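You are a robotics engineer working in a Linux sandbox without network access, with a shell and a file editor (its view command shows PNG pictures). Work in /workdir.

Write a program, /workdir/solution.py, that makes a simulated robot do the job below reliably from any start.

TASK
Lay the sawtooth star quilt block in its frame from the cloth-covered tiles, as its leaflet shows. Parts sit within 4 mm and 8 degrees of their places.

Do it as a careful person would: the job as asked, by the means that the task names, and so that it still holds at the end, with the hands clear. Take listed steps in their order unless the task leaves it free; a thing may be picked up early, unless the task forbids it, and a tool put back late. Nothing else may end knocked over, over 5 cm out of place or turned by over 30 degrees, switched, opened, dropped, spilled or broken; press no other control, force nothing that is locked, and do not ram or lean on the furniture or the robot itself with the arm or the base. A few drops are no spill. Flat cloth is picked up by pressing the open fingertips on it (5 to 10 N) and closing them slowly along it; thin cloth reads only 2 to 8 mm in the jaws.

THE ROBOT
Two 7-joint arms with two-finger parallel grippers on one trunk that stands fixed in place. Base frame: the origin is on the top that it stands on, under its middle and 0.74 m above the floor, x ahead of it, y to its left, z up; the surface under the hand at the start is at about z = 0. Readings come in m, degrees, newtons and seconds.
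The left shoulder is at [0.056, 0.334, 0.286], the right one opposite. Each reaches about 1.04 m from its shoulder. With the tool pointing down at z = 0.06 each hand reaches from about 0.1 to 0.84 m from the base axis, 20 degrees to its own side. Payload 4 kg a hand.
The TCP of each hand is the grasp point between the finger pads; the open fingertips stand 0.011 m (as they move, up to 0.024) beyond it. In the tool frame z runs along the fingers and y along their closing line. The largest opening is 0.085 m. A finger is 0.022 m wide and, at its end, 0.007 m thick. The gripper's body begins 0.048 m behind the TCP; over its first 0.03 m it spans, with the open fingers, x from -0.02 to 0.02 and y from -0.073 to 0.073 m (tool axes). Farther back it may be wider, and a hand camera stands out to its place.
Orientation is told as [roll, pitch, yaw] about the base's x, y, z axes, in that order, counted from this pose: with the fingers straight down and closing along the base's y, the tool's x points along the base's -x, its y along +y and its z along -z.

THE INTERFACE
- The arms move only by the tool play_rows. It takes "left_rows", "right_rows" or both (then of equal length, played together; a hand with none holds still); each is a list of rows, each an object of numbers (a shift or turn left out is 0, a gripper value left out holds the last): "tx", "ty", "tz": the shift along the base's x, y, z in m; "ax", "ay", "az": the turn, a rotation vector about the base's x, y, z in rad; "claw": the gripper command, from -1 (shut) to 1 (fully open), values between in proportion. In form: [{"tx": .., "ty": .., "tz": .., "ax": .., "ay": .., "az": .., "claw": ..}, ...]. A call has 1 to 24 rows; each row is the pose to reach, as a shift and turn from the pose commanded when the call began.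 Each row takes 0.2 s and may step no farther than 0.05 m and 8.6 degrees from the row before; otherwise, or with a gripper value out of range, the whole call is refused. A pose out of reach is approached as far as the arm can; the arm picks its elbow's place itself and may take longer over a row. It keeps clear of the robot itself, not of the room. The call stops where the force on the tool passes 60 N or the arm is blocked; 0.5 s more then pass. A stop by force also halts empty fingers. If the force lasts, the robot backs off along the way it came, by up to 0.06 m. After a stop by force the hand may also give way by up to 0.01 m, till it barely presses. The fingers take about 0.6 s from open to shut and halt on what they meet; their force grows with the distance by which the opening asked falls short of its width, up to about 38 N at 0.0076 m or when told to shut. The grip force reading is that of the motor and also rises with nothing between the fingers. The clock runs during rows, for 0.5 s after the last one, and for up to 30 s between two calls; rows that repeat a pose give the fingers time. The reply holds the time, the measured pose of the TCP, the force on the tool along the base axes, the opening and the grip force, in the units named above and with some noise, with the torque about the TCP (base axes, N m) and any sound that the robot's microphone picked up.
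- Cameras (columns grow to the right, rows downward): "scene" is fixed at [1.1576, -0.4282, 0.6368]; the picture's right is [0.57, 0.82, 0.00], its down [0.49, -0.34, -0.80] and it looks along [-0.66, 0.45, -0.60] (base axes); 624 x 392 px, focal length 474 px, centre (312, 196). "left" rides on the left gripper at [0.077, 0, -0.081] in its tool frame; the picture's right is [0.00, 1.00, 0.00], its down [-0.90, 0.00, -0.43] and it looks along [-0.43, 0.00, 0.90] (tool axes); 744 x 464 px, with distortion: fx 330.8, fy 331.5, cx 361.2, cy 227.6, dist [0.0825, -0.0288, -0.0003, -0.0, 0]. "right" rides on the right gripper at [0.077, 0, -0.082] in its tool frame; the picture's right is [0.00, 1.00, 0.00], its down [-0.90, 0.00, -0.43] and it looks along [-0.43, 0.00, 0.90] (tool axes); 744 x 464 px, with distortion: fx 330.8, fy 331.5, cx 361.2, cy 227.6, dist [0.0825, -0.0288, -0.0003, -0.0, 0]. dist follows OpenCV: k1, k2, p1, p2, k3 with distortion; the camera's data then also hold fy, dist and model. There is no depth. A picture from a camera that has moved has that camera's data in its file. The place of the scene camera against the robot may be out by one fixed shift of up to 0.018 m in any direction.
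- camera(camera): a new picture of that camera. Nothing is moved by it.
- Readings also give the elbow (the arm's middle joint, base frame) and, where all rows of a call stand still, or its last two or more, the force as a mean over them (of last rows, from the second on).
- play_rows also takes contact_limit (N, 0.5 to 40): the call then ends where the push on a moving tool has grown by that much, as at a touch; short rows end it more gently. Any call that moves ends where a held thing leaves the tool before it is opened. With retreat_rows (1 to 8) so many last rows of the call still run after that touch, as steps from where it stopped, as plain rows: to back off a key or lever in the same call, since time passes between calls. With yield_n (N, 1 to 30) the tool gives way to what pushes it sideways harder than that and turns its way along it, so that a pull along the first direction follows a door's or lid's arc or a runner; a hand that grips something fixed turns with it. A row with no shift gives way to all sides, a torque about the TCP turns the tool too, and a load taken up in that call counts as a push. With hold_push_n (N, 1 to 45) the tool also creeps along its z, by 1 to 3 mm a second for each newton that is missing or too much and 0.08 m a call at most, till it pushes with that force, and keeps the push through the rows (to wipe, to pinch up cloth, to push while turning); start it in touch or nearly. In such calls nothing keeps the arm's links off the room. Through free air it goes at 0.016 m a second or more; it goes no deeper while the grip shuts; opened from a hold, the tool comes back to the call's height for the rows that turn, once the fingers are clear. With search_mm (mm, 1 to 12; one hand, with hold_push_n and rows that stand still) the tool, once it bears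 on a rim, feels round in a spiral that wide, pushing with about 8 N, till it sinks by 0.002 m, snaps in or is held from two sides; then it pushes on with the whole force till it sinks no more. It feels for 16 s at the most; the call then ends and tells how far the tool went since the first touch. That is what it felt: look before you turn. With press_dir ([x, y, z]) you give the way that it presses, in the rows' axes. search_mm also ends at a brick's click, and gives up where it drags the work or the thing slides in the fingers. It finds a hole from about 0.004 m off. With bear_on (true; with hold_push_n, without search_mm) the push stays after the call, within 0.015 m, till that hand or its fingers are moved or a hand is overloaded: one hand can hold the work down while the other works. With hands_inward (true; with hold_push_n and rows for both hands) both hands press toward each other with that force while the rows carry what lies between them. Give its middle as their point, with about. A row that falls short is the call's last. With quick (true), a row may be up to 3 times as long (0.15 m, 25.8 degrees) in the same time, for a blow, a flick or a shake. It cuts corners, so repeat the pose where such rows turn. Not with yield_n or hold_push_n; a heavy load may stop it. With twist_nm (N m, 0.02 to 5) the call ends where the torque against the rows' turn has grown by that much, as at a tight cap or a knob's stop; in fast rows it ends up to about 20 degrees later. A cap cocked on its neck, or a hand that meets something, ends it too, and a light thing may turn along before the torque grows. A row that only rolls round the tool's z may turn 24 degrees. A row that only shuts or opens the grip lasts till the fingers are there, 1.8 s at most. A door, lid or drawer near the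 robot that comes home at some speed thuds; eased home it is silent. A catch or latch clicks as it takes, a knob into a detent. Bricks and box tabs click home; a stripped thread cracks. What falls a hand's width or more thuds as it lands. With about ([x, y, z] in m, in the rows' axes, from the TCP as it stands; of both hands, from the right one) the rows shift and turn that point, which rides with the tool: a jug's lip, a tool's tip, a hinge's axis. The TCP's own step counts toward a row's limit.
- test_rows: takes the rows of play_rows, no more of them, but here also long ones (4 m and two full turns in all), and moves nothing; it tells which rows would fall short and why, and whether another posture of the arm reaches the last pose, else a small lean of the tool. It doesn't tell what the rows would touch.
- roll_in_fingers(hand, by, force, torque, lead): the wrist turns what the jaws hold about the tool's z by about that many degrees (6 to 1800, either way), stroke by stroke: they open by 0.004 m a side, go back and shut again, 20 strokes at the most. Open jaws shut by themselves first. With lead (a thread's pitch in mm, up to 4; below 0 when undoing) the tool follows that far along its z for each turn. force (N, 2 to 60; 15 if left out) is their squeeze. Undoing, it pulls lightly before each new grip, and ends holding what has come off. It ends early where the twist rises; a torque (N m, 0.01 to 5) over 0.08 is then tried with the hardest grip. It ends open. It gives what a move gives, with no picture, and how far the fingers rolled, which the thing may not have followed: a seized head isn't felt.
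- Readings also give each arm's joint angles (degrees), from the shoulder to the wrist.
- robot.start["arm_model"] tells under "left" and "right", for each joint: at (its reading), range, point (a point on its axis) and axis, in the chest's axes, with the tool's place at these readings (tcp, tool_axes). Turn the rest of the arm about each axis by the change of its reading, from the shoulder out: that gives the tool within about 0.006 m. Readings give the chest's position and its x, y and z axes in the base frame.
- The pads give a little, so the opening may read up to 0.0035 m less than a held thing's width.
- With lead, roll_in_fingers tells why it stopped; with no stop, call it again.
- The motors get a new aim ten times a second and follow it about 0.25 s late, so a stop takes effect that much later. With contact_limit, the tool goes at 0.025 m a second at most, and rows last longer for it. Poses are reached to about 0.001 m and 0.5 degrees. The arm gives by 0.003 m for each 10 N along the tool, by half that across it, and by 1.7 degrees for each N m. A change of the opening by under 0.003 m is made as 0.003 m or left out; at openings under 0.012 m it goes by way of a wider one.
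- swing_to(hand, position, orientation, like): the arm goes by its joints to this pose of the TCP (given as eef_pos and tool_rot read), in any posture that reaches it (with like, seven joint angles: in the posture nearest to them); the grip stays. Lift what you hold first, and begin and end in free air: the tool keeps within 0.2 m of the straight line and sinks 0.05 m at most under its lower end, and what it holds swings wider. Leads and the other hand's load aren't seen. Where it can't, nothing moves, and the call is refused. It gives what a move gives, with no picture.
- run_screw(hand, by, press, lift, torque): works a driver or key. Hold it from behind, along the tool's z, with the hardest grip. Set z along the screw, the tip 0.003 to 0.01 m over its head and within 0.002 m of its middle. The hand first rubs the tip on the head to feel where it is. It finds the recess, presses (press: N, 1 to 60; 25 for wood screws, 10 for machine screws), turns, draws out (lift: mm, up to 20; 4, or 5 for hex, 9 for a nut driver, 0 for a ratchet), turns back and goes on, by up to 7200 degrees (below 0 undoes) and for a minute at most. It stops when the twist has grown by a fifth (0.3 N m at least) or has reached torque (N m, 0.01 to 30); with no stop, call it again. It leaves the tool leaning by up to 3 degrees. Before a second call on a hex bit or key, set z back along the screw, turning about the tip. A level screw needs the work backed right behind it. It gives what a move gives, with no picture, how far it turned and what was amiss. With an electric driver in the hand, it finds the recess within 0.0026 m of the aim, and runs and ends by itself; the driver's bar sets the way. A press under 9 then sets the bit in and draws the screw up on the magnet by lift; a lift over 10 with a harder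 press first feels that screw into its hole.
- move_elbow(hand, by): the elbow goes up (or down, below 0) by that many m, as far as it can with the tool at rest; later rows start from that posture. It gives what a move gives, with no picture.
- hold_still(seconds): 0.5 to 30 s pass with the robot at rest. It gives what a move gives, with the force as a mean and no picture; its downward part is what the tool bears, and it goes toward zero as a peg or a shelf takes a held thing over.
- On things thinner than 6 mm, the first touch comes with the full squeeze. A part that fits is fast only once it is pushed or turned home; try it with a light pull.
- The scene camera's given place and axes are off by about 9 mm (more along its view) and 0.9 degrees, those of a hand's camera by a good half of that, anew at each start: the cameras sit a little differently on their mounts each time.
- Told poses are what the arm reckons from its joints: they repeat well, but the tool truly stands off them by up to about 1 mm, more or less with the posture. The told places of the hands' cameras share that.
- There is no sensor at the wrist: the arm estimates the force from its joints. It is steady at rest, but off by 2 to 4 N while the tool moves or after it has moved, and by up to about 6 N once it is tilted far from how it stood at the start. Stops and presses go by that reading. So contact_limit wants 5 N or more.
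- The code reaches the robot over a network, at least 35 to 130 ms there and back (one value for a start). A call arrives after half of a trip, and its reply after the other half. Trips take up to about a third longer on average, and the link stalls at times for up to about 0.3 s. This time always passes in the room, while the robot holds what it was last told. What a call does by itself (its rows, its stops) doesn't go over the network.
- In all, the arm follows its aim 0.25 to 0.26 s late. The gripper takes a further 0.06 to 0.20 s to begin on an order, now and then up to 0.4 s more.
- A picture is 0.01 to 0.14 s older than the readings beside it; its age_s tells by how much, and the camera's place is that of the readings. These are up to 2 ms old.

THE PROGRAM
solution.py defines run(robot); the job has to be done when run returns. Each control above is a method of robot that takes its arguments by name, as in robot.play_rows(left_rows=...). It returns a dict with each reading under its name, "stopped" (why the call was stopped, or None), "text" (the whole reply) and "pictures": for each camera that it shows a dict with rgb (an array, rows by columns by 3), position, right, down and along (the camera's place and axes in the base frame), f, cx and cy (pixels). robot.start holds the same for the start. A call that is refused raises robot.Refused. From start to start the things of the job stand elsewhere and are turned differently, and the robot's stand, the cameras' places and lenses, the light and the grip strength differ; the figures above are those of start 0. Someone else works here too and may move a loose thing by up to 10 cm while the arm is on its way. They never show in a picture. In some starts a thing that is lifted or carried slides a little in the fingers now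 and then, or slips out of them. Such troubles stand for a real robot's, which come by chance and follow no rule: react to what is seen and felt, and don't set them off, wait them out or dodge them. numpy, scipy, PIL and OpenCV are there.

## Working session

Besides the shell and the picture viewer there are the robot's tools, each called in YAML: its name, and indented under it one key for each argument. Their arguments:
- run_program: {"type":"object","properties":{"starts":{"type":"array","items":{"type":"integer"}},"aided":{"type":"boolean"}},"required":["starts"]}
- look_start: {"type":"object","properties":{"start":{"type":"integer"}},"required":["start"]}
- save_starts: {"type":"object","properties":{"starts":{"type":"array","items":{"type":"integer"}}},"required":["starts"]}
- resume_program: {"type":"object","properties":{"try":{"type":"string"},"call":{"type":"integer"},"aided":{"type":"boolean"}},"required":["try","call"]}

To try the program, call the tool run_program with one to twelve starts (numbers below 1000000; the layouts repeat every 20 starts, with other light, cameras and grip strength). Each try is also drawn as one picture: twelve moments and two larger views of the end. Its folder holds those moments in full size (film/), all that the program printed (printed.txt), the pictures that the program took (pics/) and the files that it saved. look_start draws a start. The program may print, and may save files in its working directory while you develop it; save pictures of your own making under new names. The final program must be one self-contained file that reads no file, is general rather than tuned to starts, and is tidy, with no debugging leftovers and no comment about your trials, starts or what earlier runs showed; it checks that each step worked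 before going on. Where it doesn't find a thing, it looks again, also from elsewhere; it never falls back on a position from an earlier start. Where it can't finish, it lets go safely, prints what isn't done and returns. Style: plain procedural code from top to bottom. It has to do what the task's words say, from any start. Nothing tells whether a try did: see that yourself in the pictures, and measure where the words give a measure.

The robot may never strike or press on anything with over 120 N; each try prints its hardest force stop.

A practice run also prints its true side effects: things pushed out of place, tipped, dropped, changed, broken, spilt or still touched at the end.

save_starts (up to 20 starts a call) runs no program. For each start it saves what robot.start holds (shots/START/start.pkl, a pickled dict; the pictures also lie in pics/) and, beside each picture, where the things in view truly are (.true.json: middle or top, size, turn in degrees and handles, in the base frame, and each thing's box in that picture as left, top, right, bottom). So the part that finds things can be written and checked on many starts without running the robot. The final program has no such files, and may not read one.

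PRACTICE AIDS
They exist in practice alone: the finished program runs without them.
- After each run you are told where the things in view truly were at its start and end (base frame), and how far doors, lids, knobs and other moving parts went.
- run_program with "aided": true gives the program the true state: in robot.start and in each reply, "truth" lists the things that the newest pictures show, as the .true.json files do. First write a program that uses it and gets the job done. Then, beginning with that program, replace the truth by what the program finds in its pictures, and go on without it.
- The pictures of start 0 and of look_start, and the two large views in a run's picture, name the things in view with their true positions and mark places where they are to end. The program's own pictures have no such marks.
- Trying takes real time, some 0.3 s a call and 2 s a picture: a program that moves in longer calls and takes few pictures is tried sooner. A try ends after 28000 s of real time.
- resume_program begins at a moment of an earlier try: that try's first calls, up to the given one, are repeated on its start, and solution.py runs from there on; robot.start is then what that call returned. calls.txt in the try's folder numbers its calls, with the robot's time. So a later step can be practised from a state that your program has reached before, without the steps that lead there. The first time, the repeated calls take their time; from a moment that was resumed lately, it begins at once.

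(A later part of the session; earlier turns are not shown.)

```bash
cd /workdir; cat src/p2_vision.py
```

```text
# ---------------------------------------------------------------- pictures

FELT, LIGHT, GREEN, BROWN, RED, BLUE, YELLOW, WOOD, PALE, DARK, UNSEEN = range(11)
CLOTH = {"blue": [BLUE], "cream": [PALE, WOOD], "red": [RED], "yellow": [YELLOW]}

# How much each colour speaks for a surface.
LIKENESS = {
    #                    felt light green brown red  blue yellow wood pale dark unseen
    "blue":   np.float32([-.6, -.2, -1., -1., -1., 1.0, -1., -.6, 0.5, 0.1, 0]),
    "cream":  np.float32([-.8, 0.2, -1., 0.3, -.5, -.7, -1., 0.7, 1.0, 0.0, 0]),
    "red":    np.float32([-1., -1., -1., -.3, 1.0, -1., -1., -.7, -.8, 0.1, 0]),
    "yellow": np.float32([-1., -.7, -1., -.3, -1., -1., 1.0, 0.3, 0.2, 0.1, 0]),
    "knob":   np.float32([-1., -.4, -1., 0.1, -.7, -1., 0.0, 1.3, 0.4, 0.0, 0]),
    "frame":  np.float32([-1., -1., -1., 1.0, 0.0, 0.0, 0.0, 0.0, 0.0, 0.3, 0]),
    "board":  np.float32([1.0, 1.0, -1., 0.0, 0.0, 0.0, 0.0, 0.0, 0.0, 0.0, 0]),
    "paper":  np.float32([0.6, 0.8, -1., 1.0, 0.6, 0.6, 0.6, 1.0, 1.0, 0.3, 0]),
    "table":  np.float32([0.0, 0.0, 1.0, -.5, 0.0, 0.0, 0.0, -.5, -1., 0.0, 0]),
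}

# What is learnt about the camera in this run: the felt's colour and the error of its mount.
camera = SimpleNamespace(felt=None, shift=np.zeros(3), twist=np.eye(3))

# What is known of the room. The tiles are those lying about or laid, without the one in the hand.
room = SimpleNamespace(table=None, board=None, leaflet=None, frame=None, tiles=[],
                       post=make_body("post", np.zeros(3), np.eye(3)))


def chroma(rgb):
    """Log red/green, log blue/green and log green of each pixel."""
    r, g, b = np.log(cv2.GaussianBlur(rgb.astype(np.float32), (0, 0), 0.9) + 4).transpose(2, 0, 1)
    return np.array([r - g, b - g, g])


def felt_colour(rgb):
    """The commonest near-grey colour of a picture of the board."""
    pixels = chroma(rgb).reshape(3, -1).T
    pixels = pixels[pixels[:, 2] > np.percentile(pixels[:, 2], 35)]
    grey = np.array([0.0, -0.05, 0.0])
    for radius in (0.2, 0.12, 0.07, 0.04, 0.03):
        near = pixels[np.abs(pixels[:, :2] - grey[:2]).max(axis=1) < radius]
        grey = np.median(near, axis=0)
    return np.r_[grey[:2], np.percentile(near[:, 2], 70)]


def colour_labels(rgb):
    """Names each pixel's colour, judged against the felt's."""
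    raw_a, raw_b, level = chroma(rgb)
    a, b = raw_a - camera.felt[0], raw_b - camera.felt[1]
    grey = level[(np.abs(a) < 0.025) & (np.abs(b) < 0.03) & (np.abs(level - camera.felt[2]) < 0.4)]
    felt = np.clip(np.percentile(grey, 70) if grey.size > 8000 else camera.felt[2], camera.felt[2] - 0.12, camera.felt[2] + 0.12)
    white = max(np.log(240), np.percentile(level, 99.95))
    pale = level - felt > min(0.3, 0.68 * (white - felt))
    # What is burnt out has lost the light's colour cast.
    burnt = np.clip((level - white + 0.14) / 0.07, 0, 1) * pale
    a, b, level = a + camera.felt[0] * burnt, b + camera.felt[1] * burnt, level - felt
    rules = [(RED, (a > 0.27) & (b > 0.02 - 0.3 * a)),
             (DARK, level < -1.5),
             (YELLOW, (b < -0.28 - 0.7 * a) & (a > -0.08)),
             (GREEN, (a < -0.07) & (b < -0.04)),
             (BLUE, (b > 0.06) & (a < -0.02) & (raw_b > np.where(level > 0.05, 0.02, -0.1))),
             (BROWN, (a > 0.05) & (a + b > 0.01) & (a + level < 0.25)),
             (WOOD, (a > 0.03) & (a - b > 0.27)),
             (PALE, pale | ((a > 0.025) & (a - b > 0.08))),
             (LIGHT, level > 0.07)]
    return np.select([rule for _, rule in rules], [name for name, _ in rules], FELT).astype(np.uint8)


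def develop(raw, tool_p, tool_R, width):
    """Turns a hand camera's picture into an undistorted one with a colour label for each pixel."""
    K = np.array([[raw["f"], 0, raw["cx"]], [0, raw["fy"], raw["cy"]], [0, 0, 1]])
    rows, columns = raw["rgb"].shape[:2]
    u, v = cv2.initUndistortRectifyMap(K, np.array(raw["dist"]), None, K, (columns, rows), cv2.CV_32FC1)
    rgb = cv2.remap(raw["rgb"], u, v, cv2.INTER_CUBIC, borderMode=cv2.BORDER_REPLICATE)
    if camera.felt is None:
        camera.felt = felt_colour(rgb)
    colours = colour_labels(rgb)
    colours[(u < 2) | (v < 2) | (u > columns - 3) | (v > rows - 3)] = UNSEEN
    picture = SimpleNamespace(rgb=rgb, colours=colours, K=K, told_p=np.array(raw["position"]),
                              told_R=np.c_[raw["right"], raw["down"], raw["along"]],
                              tool=make_body("tool", tool_p, tool_R), width=width)
    aim(picture)
    return picture


def aim(picture):
    """Sets the picture's corrected camera pose and blanks out the fingers."""
    picture.p = picture.told_p + picture.told_R @ camera.shift
    picture.R = picture.told_R @ camera.twist
    picture.labels = picture.colours.copy()
    inner, tip = picture.width / 2, finger_reach(picture.width)
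    pad = [(12 * MM, inner - 0.7 * MM, inner + 8 * MM, tip + 1 * MM),
           (12 * MM, inner - 0.7 * MM, inner + 16 * MM, tip - 38 * MM)]
    links = [(15 * MM, inner - 1 * MM, inner + 24 * MM, tip - 36 * MM), (22 * MM, 0, 75 * MM, -48 * MM)]
    for side in (-1, 1):
        for part in (pad, links):
            corners = [(x, side * y, z) for half, *ys, z in part for x in (-half, half) for y in ys]
            paint(picture.labels, project(picture, placed(picture.tool, np.array(corners))), UNSEEN)


def paint(image, corners, value):
    hull = cv2.convexHull(np.round(np.clip(corners, -2e4, 2e4) * 8).astype(np.int32))
    cv2.fillConvexPoly(image, hull, value, shift=3)


def project(picture, points):
    local = (points - picture.p) @ picture.R
    return local[..., :2] / np.maximum(local[..., 2:], 0.01) * picture.K.diagonal()[:2] + picture.K[:2, 2]


def rays(picture, pixels):
    flat = (pixels - picture.K[:2, 2]) / picture.K.diagonal()[:2]
    return np.concatenate([flat, np.ones_like(flat[..., :1])], axis=-1) @ picture.R.T


def labels_at(labels, pixels):
    u, v = np.moveaxis(np.round(pixels).astype(int), -1, 0)
    inside = (u >= 0) & (v >= 0) & (u < labels.shape[1]) & (v < labels.shape[0])
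    return np.where(inside, labels[v * inside, u * inside], UNSEEN)


def labels_without(picture, bodies):
    """The picture's labels with the given bodies blanked out; of the frame, only its walls."""
    mask = np.zeros_like(picture.labels)
    for body in bodies:
        for solid in SOLIDS[body.kind][:4]:
            corners = placed(body, solid)
            if body.kind == "leaflet" or ((corners - picture.p) @ picture.R[:, 2]).min() > 0.01:
                paint(mask, project(picture, corners), 1)
    return np.where(cv2.dilate(mask, np.ones((3, 3))) > 0, UNSEEN, picture.labels)


def hidden(points, eye, body, grow):
    """Which points the body hides from the eye; grow is a margin for each of its solids."""
    start, end = (points - body.p) @ body.R, (eye - body.p) @ body.R
    result = np.zeros(len(points), bool)
    for planes, margin in zip(PLANES[body.kind], np.resize(grow, len(PLANES[body.kind]))):
        slope = (end - start) @ planes[:, :3].T + 1e-12
        t = (margin - start @ planes[:, :3].T - planes[:, 3]) / slope
        result |= np.where(slope < 0, t, 0).max(axis=1) < np.where(slope > 0, t, 1).min(axis=1)
    return result


def in_sight(points, picture, others):
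    """Which points lie in the picture, clear of the fingers and of the other bodies."""
    seen = labels_at(picture.labels, project(picture, points)) != UNSEEN
    middle = points.mean(axis=0)
    for other in others:
        if other.kind not in OUTLINE:
            seen &= ~hidden(points, picture.p, other, -1.5 * MM)
        elif np.linalg.norm(np.cross(other.p - middle, unit(picture.p - middle))) < 0.2:
            seen &= ~hidden(points, picture.p, other, [-0.8 * MM, 1.5 * MM])
    return seen


# ---------------------------------------------------------------- fitting a body to its edges

def knob_outline(eye):
    """Points and directions along the outline of a knob, for an eye in the tile's axes."""
    bearing = turn(UP, np.degrees(np.arctan2(eye[1], eye[0])))
    steep = np.hypot(eye[0], eye[1]) < eye[2] - KNOB_TOP
    around = np.c_[circle(1, 16), np.zeros(16)]
    around = around if steep else around[around[:, 0] * (eye[2] - KNOB_TOP) < -1e-6]
    inset = 0 if steep or eye[2] < 0 else CHAMFER
    points = list(around * (KNOB_RADIUS - inset) + UP * (KNOB_TOP - CHAMFER + inset))
    directions = list(np.cross(UP, around))
    if np.hypot(eye[0], eye[1]) > 0.25 * abs(eye[2]):
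        for z in np.linspace(PLATE + 2 * MM, KNOB_TOP - 4 * MM, 6):
            points += [[0, -KNOB_RADIUS, z], [0, KNOB_RADIUS, z]]
            directions += [UP, UP]
    return np.reshape(points, (-1, 3)) @ bearing.T, np.reshape(directions, (-1, 3)) @ bearing.T


def visible_edges(body, picture, others):
    """The body's edge points in view: their places, their directions, and which are the knob's."""
    points, directions = EDGES[body.kind]
    eye = (picture.p - body.p) @ body.R
    own = [-0.05 * MM, 1.2 * MM] if body.kind in OUTLINE else -0.05 * MM
    seen = ~hidden(placed(body, points), picture.p, body, own)
    # The foot of a wall that is seen nearly edge-on can't be told from its top.
    top = FRAME_RIM if body.kind == "frame" else PLATE if eye[2] > 0 else 0
    wall = np.abs(np.sum(np.cross(directions, UP) * unit(eye - points), axis=1) * (points[:, 2] - top))
    seen &= (points[:, 2] == top) | (wall * picture.K[0, 0] / np.linalg.norm(eye) > 3.5) | (body.kind == "leaflet")
    on_knob = np.zeros(len(points), bool)
    if body.kind in OUTLINE:
        knob, along = knob_outline(eye)
        points, directions = np.r_[points, knob], np.r_[directions, along]
        seen = np.r_[seen, ~hidden(placed(body, knob), picture.p, body, [1 * MM, -1])]
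        on_knob = np.r_[on_knob, np.ones(len(knob), bool)]
    seen &= in_sight(placed(body, points), picture, others)
    return points[seen], directions[seen], on_knob[seen]


def measure_edges(body, picture, others, reach):
    """Looks for each edge point up to reach pixels from where it is expected.

    Returns the points that were found, for each the plane through the camera in which it must lie
    (its normal, in the camera's axes, scaled to pixels), and how many points were looked for.
    """
    points, directions, on_knob = visible_edges(body, picture, others)
    if len(points) == 0:
        return points, points, 0
    world = placed(body, points)
    pixels = project(picture, world)
    along = unit(project(picture, world + 0.1 * MM * directions @ body.R.T) - pixels)
    across = along[:, ::-1] * [1, -1]
    inner = np.where(on_knob[:, None], UP * (KNOB_TOP - 4 * MM), UP * PLATE / 2)
    across *= np.where(np.sum((pixels - project(picture, placed(body, inner))) * across, 1) < 0, -1, 1)[:, None]

    steps = np.arange(-reach - 1.5, reach + 1.6, 0.5)
    line = pixels[:, None] + steps[:, None] * across[:, None]
    profile = sum(cv2.remap(picture.rgb, np.float32(line + side * along[:, None]), None, cv2.INTER_CUBIC)
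                  .astype(float) for side in (-1.5, -0.5, 0.5, 1.5)) / 4
    contrast = np.linalg.norm(profile[:, 3:] - profile[:, :-3], axis=2)
    steps, line = steps[:-3] + 0.75, line[:, :-3] + 0.75 * across[:, None]

    weight = np.exp(-0.5 * (steps / reach) ** 2) * np.ones_like(contrast)
    if body.kind in OUTLINE:
        within = labels_at(picture.labels, line - 2 * across[:, None])
        likeness = np.where(on_knob[:, None], LIKENESS["knob"][within], LIKENESS[body.kind][within])
        weight *= np.clip(0.8 + 0.6 * likeness, 0.2, 1)
    peaks = np.zeros_like(contrast, bool)
    peaks[:, 1:-1] = (contrast[:, 1:-1] >= contrast[:, :-2]) & (contrast[:, 1:-1] > contrast[:, 2:])
    strength = contrast * weight * peaks
    row, best = np.arange(len(points)), np.clip(strength.argmax(axis=1), 1, len(steps) - 2)
    before, peak, after = (contrast[row, best + i] for i in (-1, 0, 1))
    offset = steps[best] + 0.25 * (before - after) / np.minimum(before - 2 * peak + after, -1e-6)
    found = strength[row, best] > np.clip(profile.max(axis=2).mean(axis=1) / 14, 4, 7)

    marks = pixels + offset[:, None] * across
    normals = unit(np.cross(rays(picture, marks), rays(picture, marks + along)))
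    scale = picture.K[0, 0] / ((world - picture.p) @ picture.R[:, 2])
    return points[found], (normals * scale[:, None] @ picture.R)[found], len(points)


def fit(body, pictures, others, slack, reaches=(5, 3, 2), mount_slack=None, axes=np.eye(3)):
    """Moves the body until its edges match the pictures; returns the share of edge points that do.

    slack tells how far the body may be from its present pose, along the axes and about them.
    With mount_slack, the camera's place on the hand is corrected as well.
    """
    p0, R0 = body.p.copy(), body.R.copy()
    basis = block_diag(axes, axes, np.eye(6))
    stiffness = basis / np.r_[slack, [1e-7] * 6 if mount_slack is None else mount_slack] ** 2 @ basis.T
    share = 0.0
    for reach in reaches:
        slopes, errors, sought = [], [], 0
        for picture in pictures:
            points, normals, count = measure_edges(body, picture, others, reach)
            arms = points @ body.R.T
            local, pull = (arms + body.p - picture.p) @ picture.R, normals @ picture.R.T
            slopes.append(np.c_[pull, np.radians(np.cross(arms, pull)), -normals, -np.radians(np.cross(local, normals))])
            errors.append(np.sum(local * normals, axis=1))
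            sought += count
        if sought < 8:
            return 0.0
        J, error = np.vstack(slopes), np.concatenate(errors)
        drift, step = np.r_[body.p - p0, rotvec(body.R @ R0.T), np.zeros(6)], np.zeros(12)
        for spread in np.geomspace(reach, reach / 4, 8):
            weight = 1 / (1 + ((error + J @ step) / spread) ** 2) ** 2
            step = -np.linalg.solve(J.T * weight @ J + stiffness, J.T * weight @ error + stiffness @ drift)
        body.p, body.R = body.p + step[:3], turn(step[3:6], 1) @ body.R
        if mount_slack is not None:
            camera.shift, camera.twist = camera.shift + camera.twist @ step[6:9], camera.twist @ turn(step[9:], 1)
            for picture in pictures:
                aim(picture)
        share = np.sum(np.abs(error + J @ step) < np.maximum(0.9, 0.4 * MM * np.linalg.norm(J[:, :3], axis=1))) / sought
    return share


def slack_of(shift, lift, lean, yaw):
    return np.array([shift * MM, shift * MM, lift * MM, lean, lean, yaw])


# ---------------------------------------------------------------- finding bodies

def ground_grid(centre, half, cell, z):
    xs, ys = (centre[i] + np.arange(-round(half[i] / cell), round(half[i] / cell) + 1) * cell for i in (0, 1))
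    return np.stack([*np.meshgrid(xs, ys), np.full((len(ys), len(xs)), z)], axis=-1)


def match_outline(kind, picture, labels, centre, span, rotations, foot):
    """Slides the body's silhouette over the labels, within span of centre, for each rotation.

    Returns (score, body) for each rotation, the best first. The body's lowest corner is at foot.
    """
    size = np.linalg.norm(CORNERS[kind], axis=1).max()
    cell, level = size / (40 if kind == "frame" else 22), foot + PLATE
    obliquity = gap(picture.p, centre) / (picture.p[2] - level)
    half = int((size + 1.2 * KNOB_TOP * min(obliquity, 1.5)) / cell) + 2
    grid = ground_grid(centre, [span + half * cell] * 2, cell, level)
    seen = labels_at(labels, project(picture, grid))
    scores = np.dstack([LIKENESS[kind][seen], LIKENESS["knob"][seen]])
    results = []
    for R in rotations:
        body = make_body(kind, [centre[0], centre[1], foot - (CORNERS[kind] @ R[2]).min()], R)
        body.p[:2] -= R[:2, 2] * PLATE
        template = np.zeros((2 * half + 1, 2 * half + 1, 2), np.float32)
        parts = [(CORNERS[kind], (1, 0))] if kind == "frame" else list(zip(SOLIDS[kind], [(1, 0), (0, 1)]))
        for corners, value in parts if (picture.p - body.p) @ R[:, 2] > PLATE else parts[::-1]:
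            sight = placed(body, corners) - picture.p
            shadow = picture.p[:2] + sight[:, :2] * (level - picture.p[2]) / sight[:, 2:]
            paint(template, (shadow - centre[:2]) / cell + half, value)
        _, score, _, (i, j) = cv2.minMaxLoc(cv2.matchTemplate(scores, template, cv2.TM_CCORR))
        body.p[:2] += grid[j + half, i + half, :2] - centre[:2]
        results.append((score, body))
    return sorted(results, key=lambda result: -result[0])


def find_frame(picture, centre, span):
    """The frame as one picture shows it, or None."""
    for width, step in ((span, 6), (0.02, 2)):
        rotations = [turn(UP, a) for a in range(-45, 45, step)]
        frame = match_outline("frame", picture, picture.labels, centre, width, rotations, BOARD_TOP)[0][1]
        centre = frame.p
    rim = placed(frame, rim_points(SQUARE * (FRAME_OUTER + FRAME_INNER) / 2, FRAME_RIM, 5 * MM)[0])
    seen = labels_at(picture.labels, project(picture, rim))
    return frame if np.sum(seen == BROWN) > max(30, 0.55 * np.sum(seen != UNSEEN)) else None


def calibrate(frame, pictures):
    """Corrects the camera's place on the hand from pictures of the frame from several sides."""
    corners = prism(SQUARE * FRAME_OUTER, 0, FRAME_RIM)[4:]
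    slopes, errors = [], []
    for picture in pictures:
        seen = find_frame(picture, frame.p, 0.05)
        if seen is None:
            continue
        fit(seen, [picture], [], slack_of(8, 12, 1, 3), (16, 12, 8, 5, 3))
        seen.R = nearest_twin("frame", seen.R, frame.R)
        for arm, found in zip(corners @ frame.R.T, placed(seen, corners)):
            local = (arm + frame.p - picture.p) @ picture.R
            for normal in np.cross(unit(found - picture.p), [EX, EY]):
                own = normal @ picture.R
                slopes.append(np.r_[normal[:2], np.radians(np.cross(arm, normal)[2]), -own, -np.radians(np.cross(local, own))])
                errors.append(local @ own)
    if len(errors) < 24:
        return False
    damping = 0.5 * MM / np.array([1, 1, 90, 0.01, 0.01, 0.01, 1, 1, 1])
    step = np.linalg.lstsq(np.r_[slopes, np.diag(damping)], -np.r_[errors, np.zeros(9)], rcond=None)[0]
    frame.p[:2] += step[:2]
    frame.R = turn(UP, step[2]) @ frame.R
    camera.shift, camera.twist = camera.shift + camera.twist @ step[3:6], camera.twist @ turn(step[6:], 1)
    for picture in pictures:
        aim(picture)
    return fit(frame, pictures, [], slack_of(5, 0.01, 0.01, 2), (6, 4, 3, 2, 2), slack_of(5, 5, 1, 1)) > 0.55


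def nearest_twin(kind, R, reference):
    """Among the rotations in which the body looks the same as in R, the one nearest to reference."""
    return min((R @ turn(UP, a) for a in range(0, 360, PERIOD[kind])), key=lambda T: angle(T.T @ reference))


def best_level_pose(kind, marks, pictures, guesses):
    """The upright pose in which most marks (points, surface) show their surface's colours."""
    def scores(poses):
        total = np.zeros(len(poses))
        turns = Rotation.from_euler("z", poses[:, 2], degrees=True).as_matrix()
        for points, surface in marks:
            world = points @ turns.transpose(0, 2, 1) + (poses * [1, 1, 0])[:, None]
            for picture in pictures:
                total += LIKENESS[surface][labels_at(picture.labels, project(picture, world))].sum(axis=1)
        return total

    poses = np.stack(np.meshgrid(*guesses), axis=-1).reshape(-1, 3)
    around = np.stack(np.meshgrid(*[np.arange(-2, 3)] * 3), axis=-1).reshape(-1, 3)
    for scale in (1, 1, 0.5, 0.5, 0.25, 0.25, 0.12, 0.06):
        poses = poses[scores(poses).argmax()] + around * scale * [0.01, 0.01, 2]
    value = scores(poses)
    x, y, yaw = poses[value >= value.max() - 1].mean(axis=0)
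    return make_body(kind, [x, y, 0], turn(UP, yaw))


def find_table(pictures):
    """The outline of the green table top."""
    grid = ground_grid([0.5, 0], [0.75, 0.7], 0.01, 0)
    seen = np.array([labels_at(picture.labels, project(picture, grid)) for picture in pictures])
    green = np.uint8(np.sum(seen == GREEN, axis=0) > 0.6 * np.sum(seen != UNSEEN, axis=0))
    green = cv2.morphologyEx(green, cv2.MORPH_OPEN, np.ones((5, 5)))
    return cv2.convexHull(np.float32(grid[green > 0][:, :2]))


def find_board(pictures, frame):
    margins = np.array([2, 6, 12, 25]) * MM
    inside = np.vstack([rim_points(SQUARE * (BOARD_HALF - m), BOARD_TOP, 0.04)[0] for m in margins])
    outside = np.vstack([rim_points(SQUARE * (BOARD_HALF + m), BOARD_TOP, 0.04)[0] for m in margins])
    offsets = np.arange(-0.12, 0.121, 0.03)
    return best_level_pose("board", [(inside, "board"), (outside, "table")], pictures,
                           [frame.p[0] + offsets, frame.p[1] + offsets, np.arange(-15, 16, 5)])


def find_leaflet(pictures, board):
    """The leaflet stands along the board's left side and faces it."""
    across, card, table = np.linspace(-0.9, 0.9, 12) * CARD_HALF, [], []
    for margin in np.array([2, 6, 12, 22]) * MM:
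        card += [(x, margin, 0) for x in across]
        table += [(x, 3 * MM - margin, 0) for x in across]
        card += [(side * (CARD_HALF - margin), y, 0) for side in (-1, 1) for y in (0.01, 0.03, 0.05, 0.07)]
        table += [placed(CARD, np.array([side * (CARD_HALF + margin), y, 0]))
                  for side in (-1, 1) for y in (0.01, 0.03, 0.05, 0.07)]
    marks = [(placed(CARD, np.array(card)), "paper"), (np.array(table), "table")]
    leaflet = best_level_pose("leaflet", marks, pictures, [
        board.p[0] + np.arange(-0.3, 0.31, 0.03), board.p[1] + np.arange(0.14, 0.3, 0.012), np.arange(-20, 21, 4)])
    fit(leaflet, pictures, [], slack_of(4, 0.01, 0.01, 1), (6, 4, 2))
    return leaflet


def surface_points(kind):
    """Points on the faces of a tile's plate and on its knob."""
    outline = OUTLINE[kind]
    faces = [rim_points(outline * scale, z, 4 * MM)[0] for z in (0, PLATE) for scale in (0.9, 0.7)]
    knob = [prism(circle(KNOB_RADIUS, 10), 14 * MM, 20 * MM), prism(circle(3 * MM, 6), KNOB_TOP, KNOB_TOP)]
    return np.vstack(faces + [rim_points(outline, PLATE / 2, 4 * MM)[0]]), np.vstack(knob)


SURFACE = {kind: surface_points(kind) for kind in OUTLINE}


def agreement(tile, picture, others):
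    """How well the picture's colours match the tile (-1 to 1), and the share of it that is in view."""
    total, seen_count, facing_count = 0.0, 0, 0
    for points, surface in zip(SURFACE[tile.kind], (tile.kind, "knob")):
        world = placed(tile, points)
        facing = ~hidden(world, picture.p, tile, -0.3 * MM)
        seen = facing & in_sight(world, picture, others)
        total += LIKENESS[surface][labels_at(picture.labels, project(picture, world[seen]))].sum()
        seen_count, facing_count = seen_count + seen.sum(), facing_count + facing.sum()
    return total / max(seen_count, 1), seen_count / facing_count


def views_of(tile, pictures, others, most=4):
    """The nearest pictures that have most of the tile in view."""
    near = sorted((p for p in pictures if np.linalg.norm(p.p - tile.p) < 0.55),
                  key=lambda p: np.linalg.norm(p.p - tile.p))
    return [p for p in near if agreement(tile, p, others)[1] > 0.55][:most]


def tile_rotations(kind, leans):
    """Rotations that cover all ways for a tile to lie with its knob at these angles to the vertical."""
    period = PERIOD[kind]
    for lean in leans:
        if lean in (0, 180):
            yield from (turn(UP, a) @ turn(EX, lean) for a in range(0, period, 10))
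        else:
            for heading in range(0, 360, 45 if lean < 30 else 24):
                for spin in range(0, period, 15 if lean < 30 else 22):
                    yield turn(UP, heading) @ turn(EX, lean) @ turn(UP, spin)


def depths(points, body):
    """How far each point lies outside the body; below 0, inside."""
    own = (points - body.p) @ body.R
    return np.min([(own @ planes[:, :3].T + planes[:, 3]).max(axis=1) for planes in PLANES[body.kind]], axis=0)


def cuts_into(tile, other):
    rim = placed(tile, rim_points(OUTLINE[tile.kind], PLATE / 2, 4 * MM)[0])
    return gap(tile.p, other.p) < 0.15 and np.sum(depths(rim, other) < -2.8 * MM) > 2


def rate(tile, pictures, others, slack):
    """Fits the tile to the pictures and notes how well it matches them, from 0 to 1."""
    share = fit(tile, pictures, others, slack, (3, 2))
    level = min((0, BOARD_TOP, BOARD_TOP + FRAME_FLOOR), key=lambda z: abs(z - tile.p[2]))
    if tilt(tile.R) < 9:
        sight = unit(pictures[0].p - tile.p)
        flat = make_body(tile.kind, tile.p + sight * (level - tile.p[2]) / sight[2], levelled(tile.R))
        flat_share = fit(flat, pictures, others, slack_of(2, 0.2, 0.01, 4), (3, 2))
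        if flat_share > share - 0.06:
            tile.p, tile.R, share = flat.p, flat.R, flat_share
    colours, in_view = np.transpose([agreement(tile, picture, others) for picture in pictures])
    resting = -4 * MM < corners_of(tile)[:, 2].min() < 0.036 and on_table(tile.p)
    tile.quality = share * np.clip(colours.mean() / 0.68, 0, 1) * min(1, in_view.max() / 0.6) * resting
    tile.quality *= 0.75 if tilt(tile.R) > 100 and len(pictures) == 1 else 1
    tile.quality *= 0.6 if any(cuts_into(tile, other) for other in others) else 1
    tile.views = pictures


def identify(kind, spot, pictures, others, leans):
    """The tile that fits best at a spot of its colour."""
    picture, radius = spot.picture, np.linalg.norm(OUTLINE[kind], axis=1).max()
    matches = match_outline(kind, picture, labels_without(picture, others), spot.p, 0.7 * radius,
                            tile_rotations(kind, leans), spot.p[2] - PLATE)
    reach = round(2 + 2.5 * MM * picture.K[0, 0] / np.linalg.norm(picture.p - spot.p))
    tried, tiles = [], []
    for _, tile in matches[:150]:
        if any(angle(nearest_twin(kind, tile.R, R).T @ R) < 25 for R in tried):
            continue
        tried.append(tile.R)
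        fit(tile, [picture], others, slack_of(4, 3, 8, 10), (reach, reach, 3))
        views = views_of(tile, pictures, others) or [picture]
        fit(tile, views, others, slack_of(4, 4, 10, 10), (7, 5, 4))
        rate(tile, views, others, slack_of(3, 3, 8, 8))
        tiles.append(tile)
        if len(tiles) == (3 if max(leans) < 30 else 10) or (tile.quality > 0.86 and len(views) > 1):
            break
    return max(tiles, key=lambda tile: tile.quality)


def on_table(point):
    """Whether the point lies within the table top that the pictures have shown."""
    return cv2.pointPolygonTest(room.table, (point[0], point[1]), True) > 0.012


def colour_spots(kind, picture, bodies):
    """Places on the table where the picture has a tile's worth of the kind's colour."""
    labels = labels_without(picture, bodies)
    mask = np.uint8(np.isin(labels, CLOTH[kind]))
    mask = cv2.morphologyEx(mask, cv2.MORPH_OPEN, np.ones((2, 2)))
    mask = cv2.morphologyEx(mask, cv2.MORPH_CLOSE, np.ones((7, 7)))
    thickness = cv2.distanceTransform(mask, cv2.DIST_L2, 3)
    _, parts, stats, centres = cv2.connectedComponentsWithStats(np.uint8(thickness > 2.2))
    for i in np.flatnonzero(stats[1:, cv2.CC_STAT_AREA] > 20) + 1:
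        ray = rays(picture, centres[i])
        for top in (BOARD_TOP + FRAME_RIM, BOARD_TOP / 2 + PLATE):
            depth = (top - picture.p[2]) / min(ray[2], -1e-6)
            point, pixel = picture.p + ray * depth, depth / picture.K[0, 0]
            if np.abs((point - room.frame.p) @ room.frame.R)[:2].max() < FRAME_OUTER:
                break
        if depth > 0.5 or not on_table(point):
            continue
        part = cv2.dilate(np.uint8(parts == i), np.ones((5, 5)))
        size = part.sum() * pixel ** 2 / cv2.contourArea(np.float32(OUTLINE[kind]))
        cut_off = np.mean(picture.labels[cv2.dilate(part, np.ones((11, 11))) > part] == UNSEEN)
        if 0.25 < size < 5 and thickness[parts == i].max() * pixel > 3.5 * MM:
            cost = np.linalg.norm(ray) * depth + cut_off + 0.1 * max(0, 0.8 - size)
            yield SimpleNamespace(picture=picture, p=point, cost=cost)


def find_tiles(kind, wanted, pictures, bodies):
    """Up to so many tiles of a kind that the pictures show besides the known bodies, best first."""
    sure, doubtful = [], []
    for leans in ((0,), (20,), (45, 70, 90, 108), (128, 155, 180)):
        spots = [spot for picture in pictures for spot in colour_spots(kind, picture, bodies + sure)]
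        tried = []
        for spot in sorted(spots, key=lambda spot: spot.cost):
            if len(sure) == wanted or len(tried) == 2 * wanted + 8:
                break
            if sum(gap(spot.p, p) < 0.03 for p in tried) >= 2 or any(covers(tile, spot) for tile in sure):
                continue
            tile = identify(kind, spot, pictures, bodies + sure, leans)
            if tile.quality > (0.7 if len(tile.views) > 1 else 0.8) and not any(same_place(tile, other) for other in sure):
                sure.append(tile)
            else:
                tried.append(spot.p)
                doubtful.append(tile)
    for tile in sorted(doubtful, key=lambda tile: -tile.quality * min(len(tile.views), 1.5)):
        if len(sure) < wanted and tile.quality > 0.4 and not any(same_place(tile, other) for other in sure):
            sure.append(tile)
    return sure


def covers(tile, spot):
    return hidden(spot.p[None] - 0.05 * unit(spot.picture.p - spot.p), spot.picture.p, tile, 2 * MM)[0]


def same_place(a, b):
    return np.linalg.norm(placed(a, PLATE * UP) - placed(b, PLATE * UP)) < 0.018
```

```bash
cd /workdir; cat src/p3_motion.py
```

```text
# ---------------------------------------------------------------- the arm

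SHOULDER, UPPER_ARM, FOREARM, WRIST = np.array([0.06, -0.33, 0.2857]), 0.4208, 0.3143, 0.3095
DOWN = np.diag([1.0, -1.0, -1.0])
OPEN = 0.085
CAMERA_PLACE = np.array([0.077, 0, -0.081])

# The right arm: its last readings, its TCP as measured and as commanded, and the held tile in the tool's axes.
arm = SimpleNamespace(robot=None, reading=None, tool=None, command=None, width=OPEN, held=None)


class Setback(Exception):
    """A step did not work; the program takes a new look and goes on from what it then sees."""


def pointing(yaw, lean=0, bearing=None):
    """A tool rotation: the camera's side faces yaw, and the fingers lean toward bearing."""
    axis = turn(UP, yaw if bearing is None else bearing) @ -EY
    return turn(axis, lean) @ turn(UP, yaw) @ DOWN


def tool_pose(p, R):
    return make_body("tool", p, R)


def lean_and_yaw(R):
    """Splits a tool rotation into the rotation vector of its lean and its yaw."""
    upright = levelled(R @ DOWN)
    return rotvec(R @ DOWN @ upright.T), np.degrees(np.arctan2(upright[1, 0], upright[0, 0]))


def joint_angles(pose):
    """The right arm's joint angles for a tool pose, with the elbow straight up."""
    d = pose.p - WRIST * pose.R[:, 2] - SHOULDER
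    elbow = np.arccos(np.clip((d @ d - UPPER_ARM ** 2 - FOREARM ** 2) / (2 * UPPER_ARM * FOREARM), -1, 1))
    swing = np.arctan2(d[1], d[0])
    pitch = np.arctan2(np.hypot(d[0], d[1]), d[2]) - np.arctan2(FOREARM * np.sin(elbow), UPPER_ARM + FOREARM * np.cos(elbow))
    M = Rotation.from_euler("ZY", [swing, pitch + elbow]).as_matrix().T @ pose.R * [-1, -1, 1]
    return np.degrees([swing, pitch, 0, elbow, -np.arctan2(M[1, 2], M[0, 2]),
                       np.arccos(np.clip(M[2, 2], -1, 1)), -np.arctan2(M[2, 1], -M[2, 0])])


def joint_room(pose):
    """How many degrees the joints are from their ends, or from a stretched elbow or wrist."""
    q = joint_angles(pose)
    return min(q[3] - 10, 144 - q[3], 128 - abs(q[4]), q[5] - 8, 115 - q[5], 160 - abs(q[6]))


def note(reply):
    R = Rotation.from_euler("xyz", reply["right_tool_rot"], degrees=True).as_matrix() * [-1, 1, -1]
    arm.reading, arm.tool, arm.width = reply, tool_pose(reply["right_eef_pos"], R), reply["right_width"]


def held_tile():
    return [] if arm.held is None else [compose(arm.tool, arm.held)]


def bodies_besides(*bodies):
    everything = [room.frame, room.leaflet] + room.tiles
    return [b for b in everything if b is not None and not any(b is other for other in bodies)]


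def look():
    raw = arm.robot.camera(camera="right")["pictures"]["right"]
    return develop(raw, arm.tool.p, arm.tool.R, arm.width)


# ---------------------------------------------------------------- keeping clear

def hand_boxes(width, held=None):
    """Boxes that hold the hand, as lower and upper corners in the tool's axes."""
    half, tip = width / 2 / MM, finger_reach(width) / MM
    boxes = MM * np.array([[[back, -side, low], [front, side, high]] for back, front, side, low, high in (
        (-11, 11, half + 7, tip - 38, tip),                     # pads
        (-7.5, 7.5, half + 13, tip - 38, tip - 5.5),            # their brackets
        (-9, 9, half + 21, tip - 45, tip - 24),
        (-21, 21, min(half + 36, 76), -48, tip - 38),           # links
        (-22, 22, min(half + 60, 77), -80, -44),
        (-54, 50, 48, -380, -76),                               # body and wrist
        (40, 100, 25, -110, -60),                               # camera
        (40, 98, 50, -180, -108))])
    if held is not None:
        boxes = np.r_[boxes, [[corners_of(held).min(axis=0), corners_of(held).max(axis=0)]]]
    return boxes


def obstacles(near, without=None):
    """What the hand must keep clear of around some points: a cloud of points and the large bodies."""
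    bodies = bodies_besides(without) + [b for b in (room.board, room.post) if b is not None]
    cloud = np.vstack([placed(body, CLOUD[body.kind]) for body in bodies])
    distance = np.linalg.norm(cloud[:, None, :2] - np.reshape(near, (-1, 3))[:, :2], axis=2).min(axis=1)
    return SimpleNamespace(cloud=cloud[distance < 0.16 + 2 * cloud[:, 2]],
                           large=[body for body in bodies if body.kind not in OUTLINE])


def clearance(pose, width, around, held=None):
    """The least distance from the hand to the obstacles and the table; below 0 they collide."""
    boxes = hand_boxes(width, held)
    local = (around.cloud - pose.p) @ pose.R
    local = local[np.abs(local[:, :2]).max(axis=1) < 0.13]
    beyond = np.maximum(boxes[:, :1] - local, local - boxes[:, 1:])
    least = (np.linalg.norm(np.maximum(beyond, 0), axis=2) + np.minimum(beyond.max(axis=2), 0)).min(initial=0.03)
    picks = np.array(np.meshgrid([0, 1], [0, 1], [0, 1])).reshape(3, 8).T
    points = boxes[:8, picks, [0, 1, 2]].reshape(-1, 3)
    points = placed(pose, points if held is None else np.r_[points, corners_of(held)])
    return min(least, points[:, 2].min(), *(depths(points, body).min() for body in around.large))


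def ground_height(p):
    on_board = np.all(np.abs((p - room.board.p) @ room.board.R)[:2] < BOARD_HALF)
    return BOARD_TOP if on_board else 0.0


# ---------------------------------------------------------------- moving

def line(start, goal, wrist=None, step=0.04):
    """Poses from start to goal, with the yaw going the way round that the last joint allows."""
    (lean0, yaw0), (lean1, yaw1) = lean_and_yaw(start.R), lean_and_yaw(goal.R)
    q0, q1 = joint_angles(start), joint_angles(goal)
    wanted = q1[6] + q1[0] - q0[0] - (q0[6] if wrist is None else wrist)
    yaw1 += 360 * np.round((wanted - yaw1 + yaw0) / 360)
    count = int(max(np.linalg.norm(goal.p - start.p) / step, (abs(yaw1 - yaw0) + np.linalg.norm(lean1 - lean0)) / 7.8)) + 1
    return [tool_pose(start.p + (goal.p - start.p) * f,
                      turn(lean0 + (lean1 - lean0) * f, 1) @ turn(UP, yaw0 + (yaw1 - yaw0) * f) @ DOWN)
            for f in np.arange(1, count + 1) / count]


def rows_for(poses, width=None):
    rows = [dict(zip(("tx", "ty", "tz", "ax", "ay", "az"),
                     map(float, np.r_[pose.p - arm.command.p, np.radians(rotvec(pose.R @ arm.command.R.T))])))
            for pose in poses]
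    return rows if width is None else [dict(row, claw=2 * width / OPEN - 1) for row in rows]


def follow(poses, width=None, touch=None):
    """Takes the tool through the poses. With touch (N) it ends early where it meets something."""
    limit = {} if touch is None else {"contact_limit": touch}
    for first in range(0, len(poses), 21):
        part = poses[first:first + 21]
        try:
            note(arm.robot.play_rows(right_rows=rows_for(part, width), **limit))
        except arm.robot.Refused as refusal:
            raise Setback(f"a move was refused: {refusal}")
        arm.command = arm.tool if arm.reading["stopped"] else part[-1]
        if arm.held is not None and arm.width < 4 * MM:
            raise Setback("the tile slipped out of the fingers")
        if arm.reading["stopped"]:
            if touch is None:
                raise Setback(arm.reading["stopped"])
            return
        if touch is None and np.linalg.norm(arm.tool.p - arm.command.p) > 8 * MM:
            raise Setback("the arm fell short")


def move(*goals, touch=None):
    """Goes straight from goal to goal."""
    poses, step = [arm.command], 0.03 if touch is None else 5 * MM
    for goal in goals:
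        poses += line(poses[-1], goal, step=step)
    follow(poses[1:] + poses[-1:], touch=touch)


def set_fingers(width):
    note(arm.robot.play_rows(right_rows=rows_for([arm.command] * 4, width)))


def in_reach(poses):
    """Asks the robot whether it can pass through these poses from where it is."""
    chosen = poses[::-1][::len(poses) // 23 + 1][::-1]
    try:
        return "every row is in reach" in arm.robot.test_rows(right_rows=rows_for(chosen))["text"]
    except arm.robot.Refused:
        return False


def easy_pose(pose):
    """An upright pose in the open, as near as may be to the given one."""
    p = np.clip(pose.p, [0.3, -0.2, 0.14], [0.62, 0.02, 0.25])
    swing = np.degrees(np.arctan2(*(p - SHOULDER)[1::-1]))
    return tool_pose(p, pointing(swing + np.clip(joint_angles(pose)[6], -140, 140)))


def routes(goal, width):
    """Collision-free ways from the present pose to the goal, the shortest first."""
    start = arm.command
    around = obstacles(np.linspace(start.p, goal.p, 6).tolist() + [easy_pose(start).p, easy_pose(goal).p])
    needed = min(8 * MM, *(clearance(pose, width, around, arm.held) - 1 * MM for pose in (start, goal)))
    room_needed = min(0, joint_room(start) - 3)
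    above = [shifted(start, 0.04 * UP), shifted(goal, 0.04 * UP)]
    for stops in ([], above, [easy_pose(goal)], [easy_pose(start)], [easy_pose(start), easy_pose(goal)],
                  [above[0], easy_pose(start), easy_pose(goal), above[1]]):
        poses = line(start, (stops + [goal])[0], arm.reading["right_joint angles"][6])
        for a, b in zip(stops, stops[1:] + [goal]):
            poses += line(a, b)
        if all(joint_room(pose) > room_needed and clearance(pose, width, around, arm.held) > needed for pose in poses):
            yield poses


def travel(goal, width=None, then=None):
    """Goes to the goal by a clear way, if from there the pose then is in reach too. Tells whether it did."""
    if joint_room(goal) < 0:
        return False
    for tries, poses in enumerate(routes(goal, max(arm.width, width or 0))):
        if in_reach(poses + ([] if then is None else [then])):
            follow(poses + [goal], width)
            # In free air the tool stands where it is commanded, which keeps the reckoning from drifting.
            trust = 1 if np.linalg.norm(arm.tool.p - goal.p) > 1.5 * MM else 0.15
            arm.command = tool_pose(goal.p + trust * (arm.tool.p - goal.p), turn(rotvec(arm.tool.R @ goal.R.T), trust) @ goal.R)
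            return True
        if tries == 2:
            break
    return False


def park_left_arm():
    """Lifts the left hand over the leaflet and swings it out to the side."""
    rise = max(0.39 - arm.reading["left_eef_pos"][2], 0)
    note(arm.robot.play_rows(left_rows=[{"tz": rise * i / 5} for i in range(1, 6)]))
    mirrored = joint_angles(tool_pose([0.2, -0.62, 0.39], pointing(-60)))
    note(arm.robot.swing_to(hand="left", position=[0.2, 0.62, 0.39], orientation=[0, 0, -120], like=mirrored.tolist()))
```

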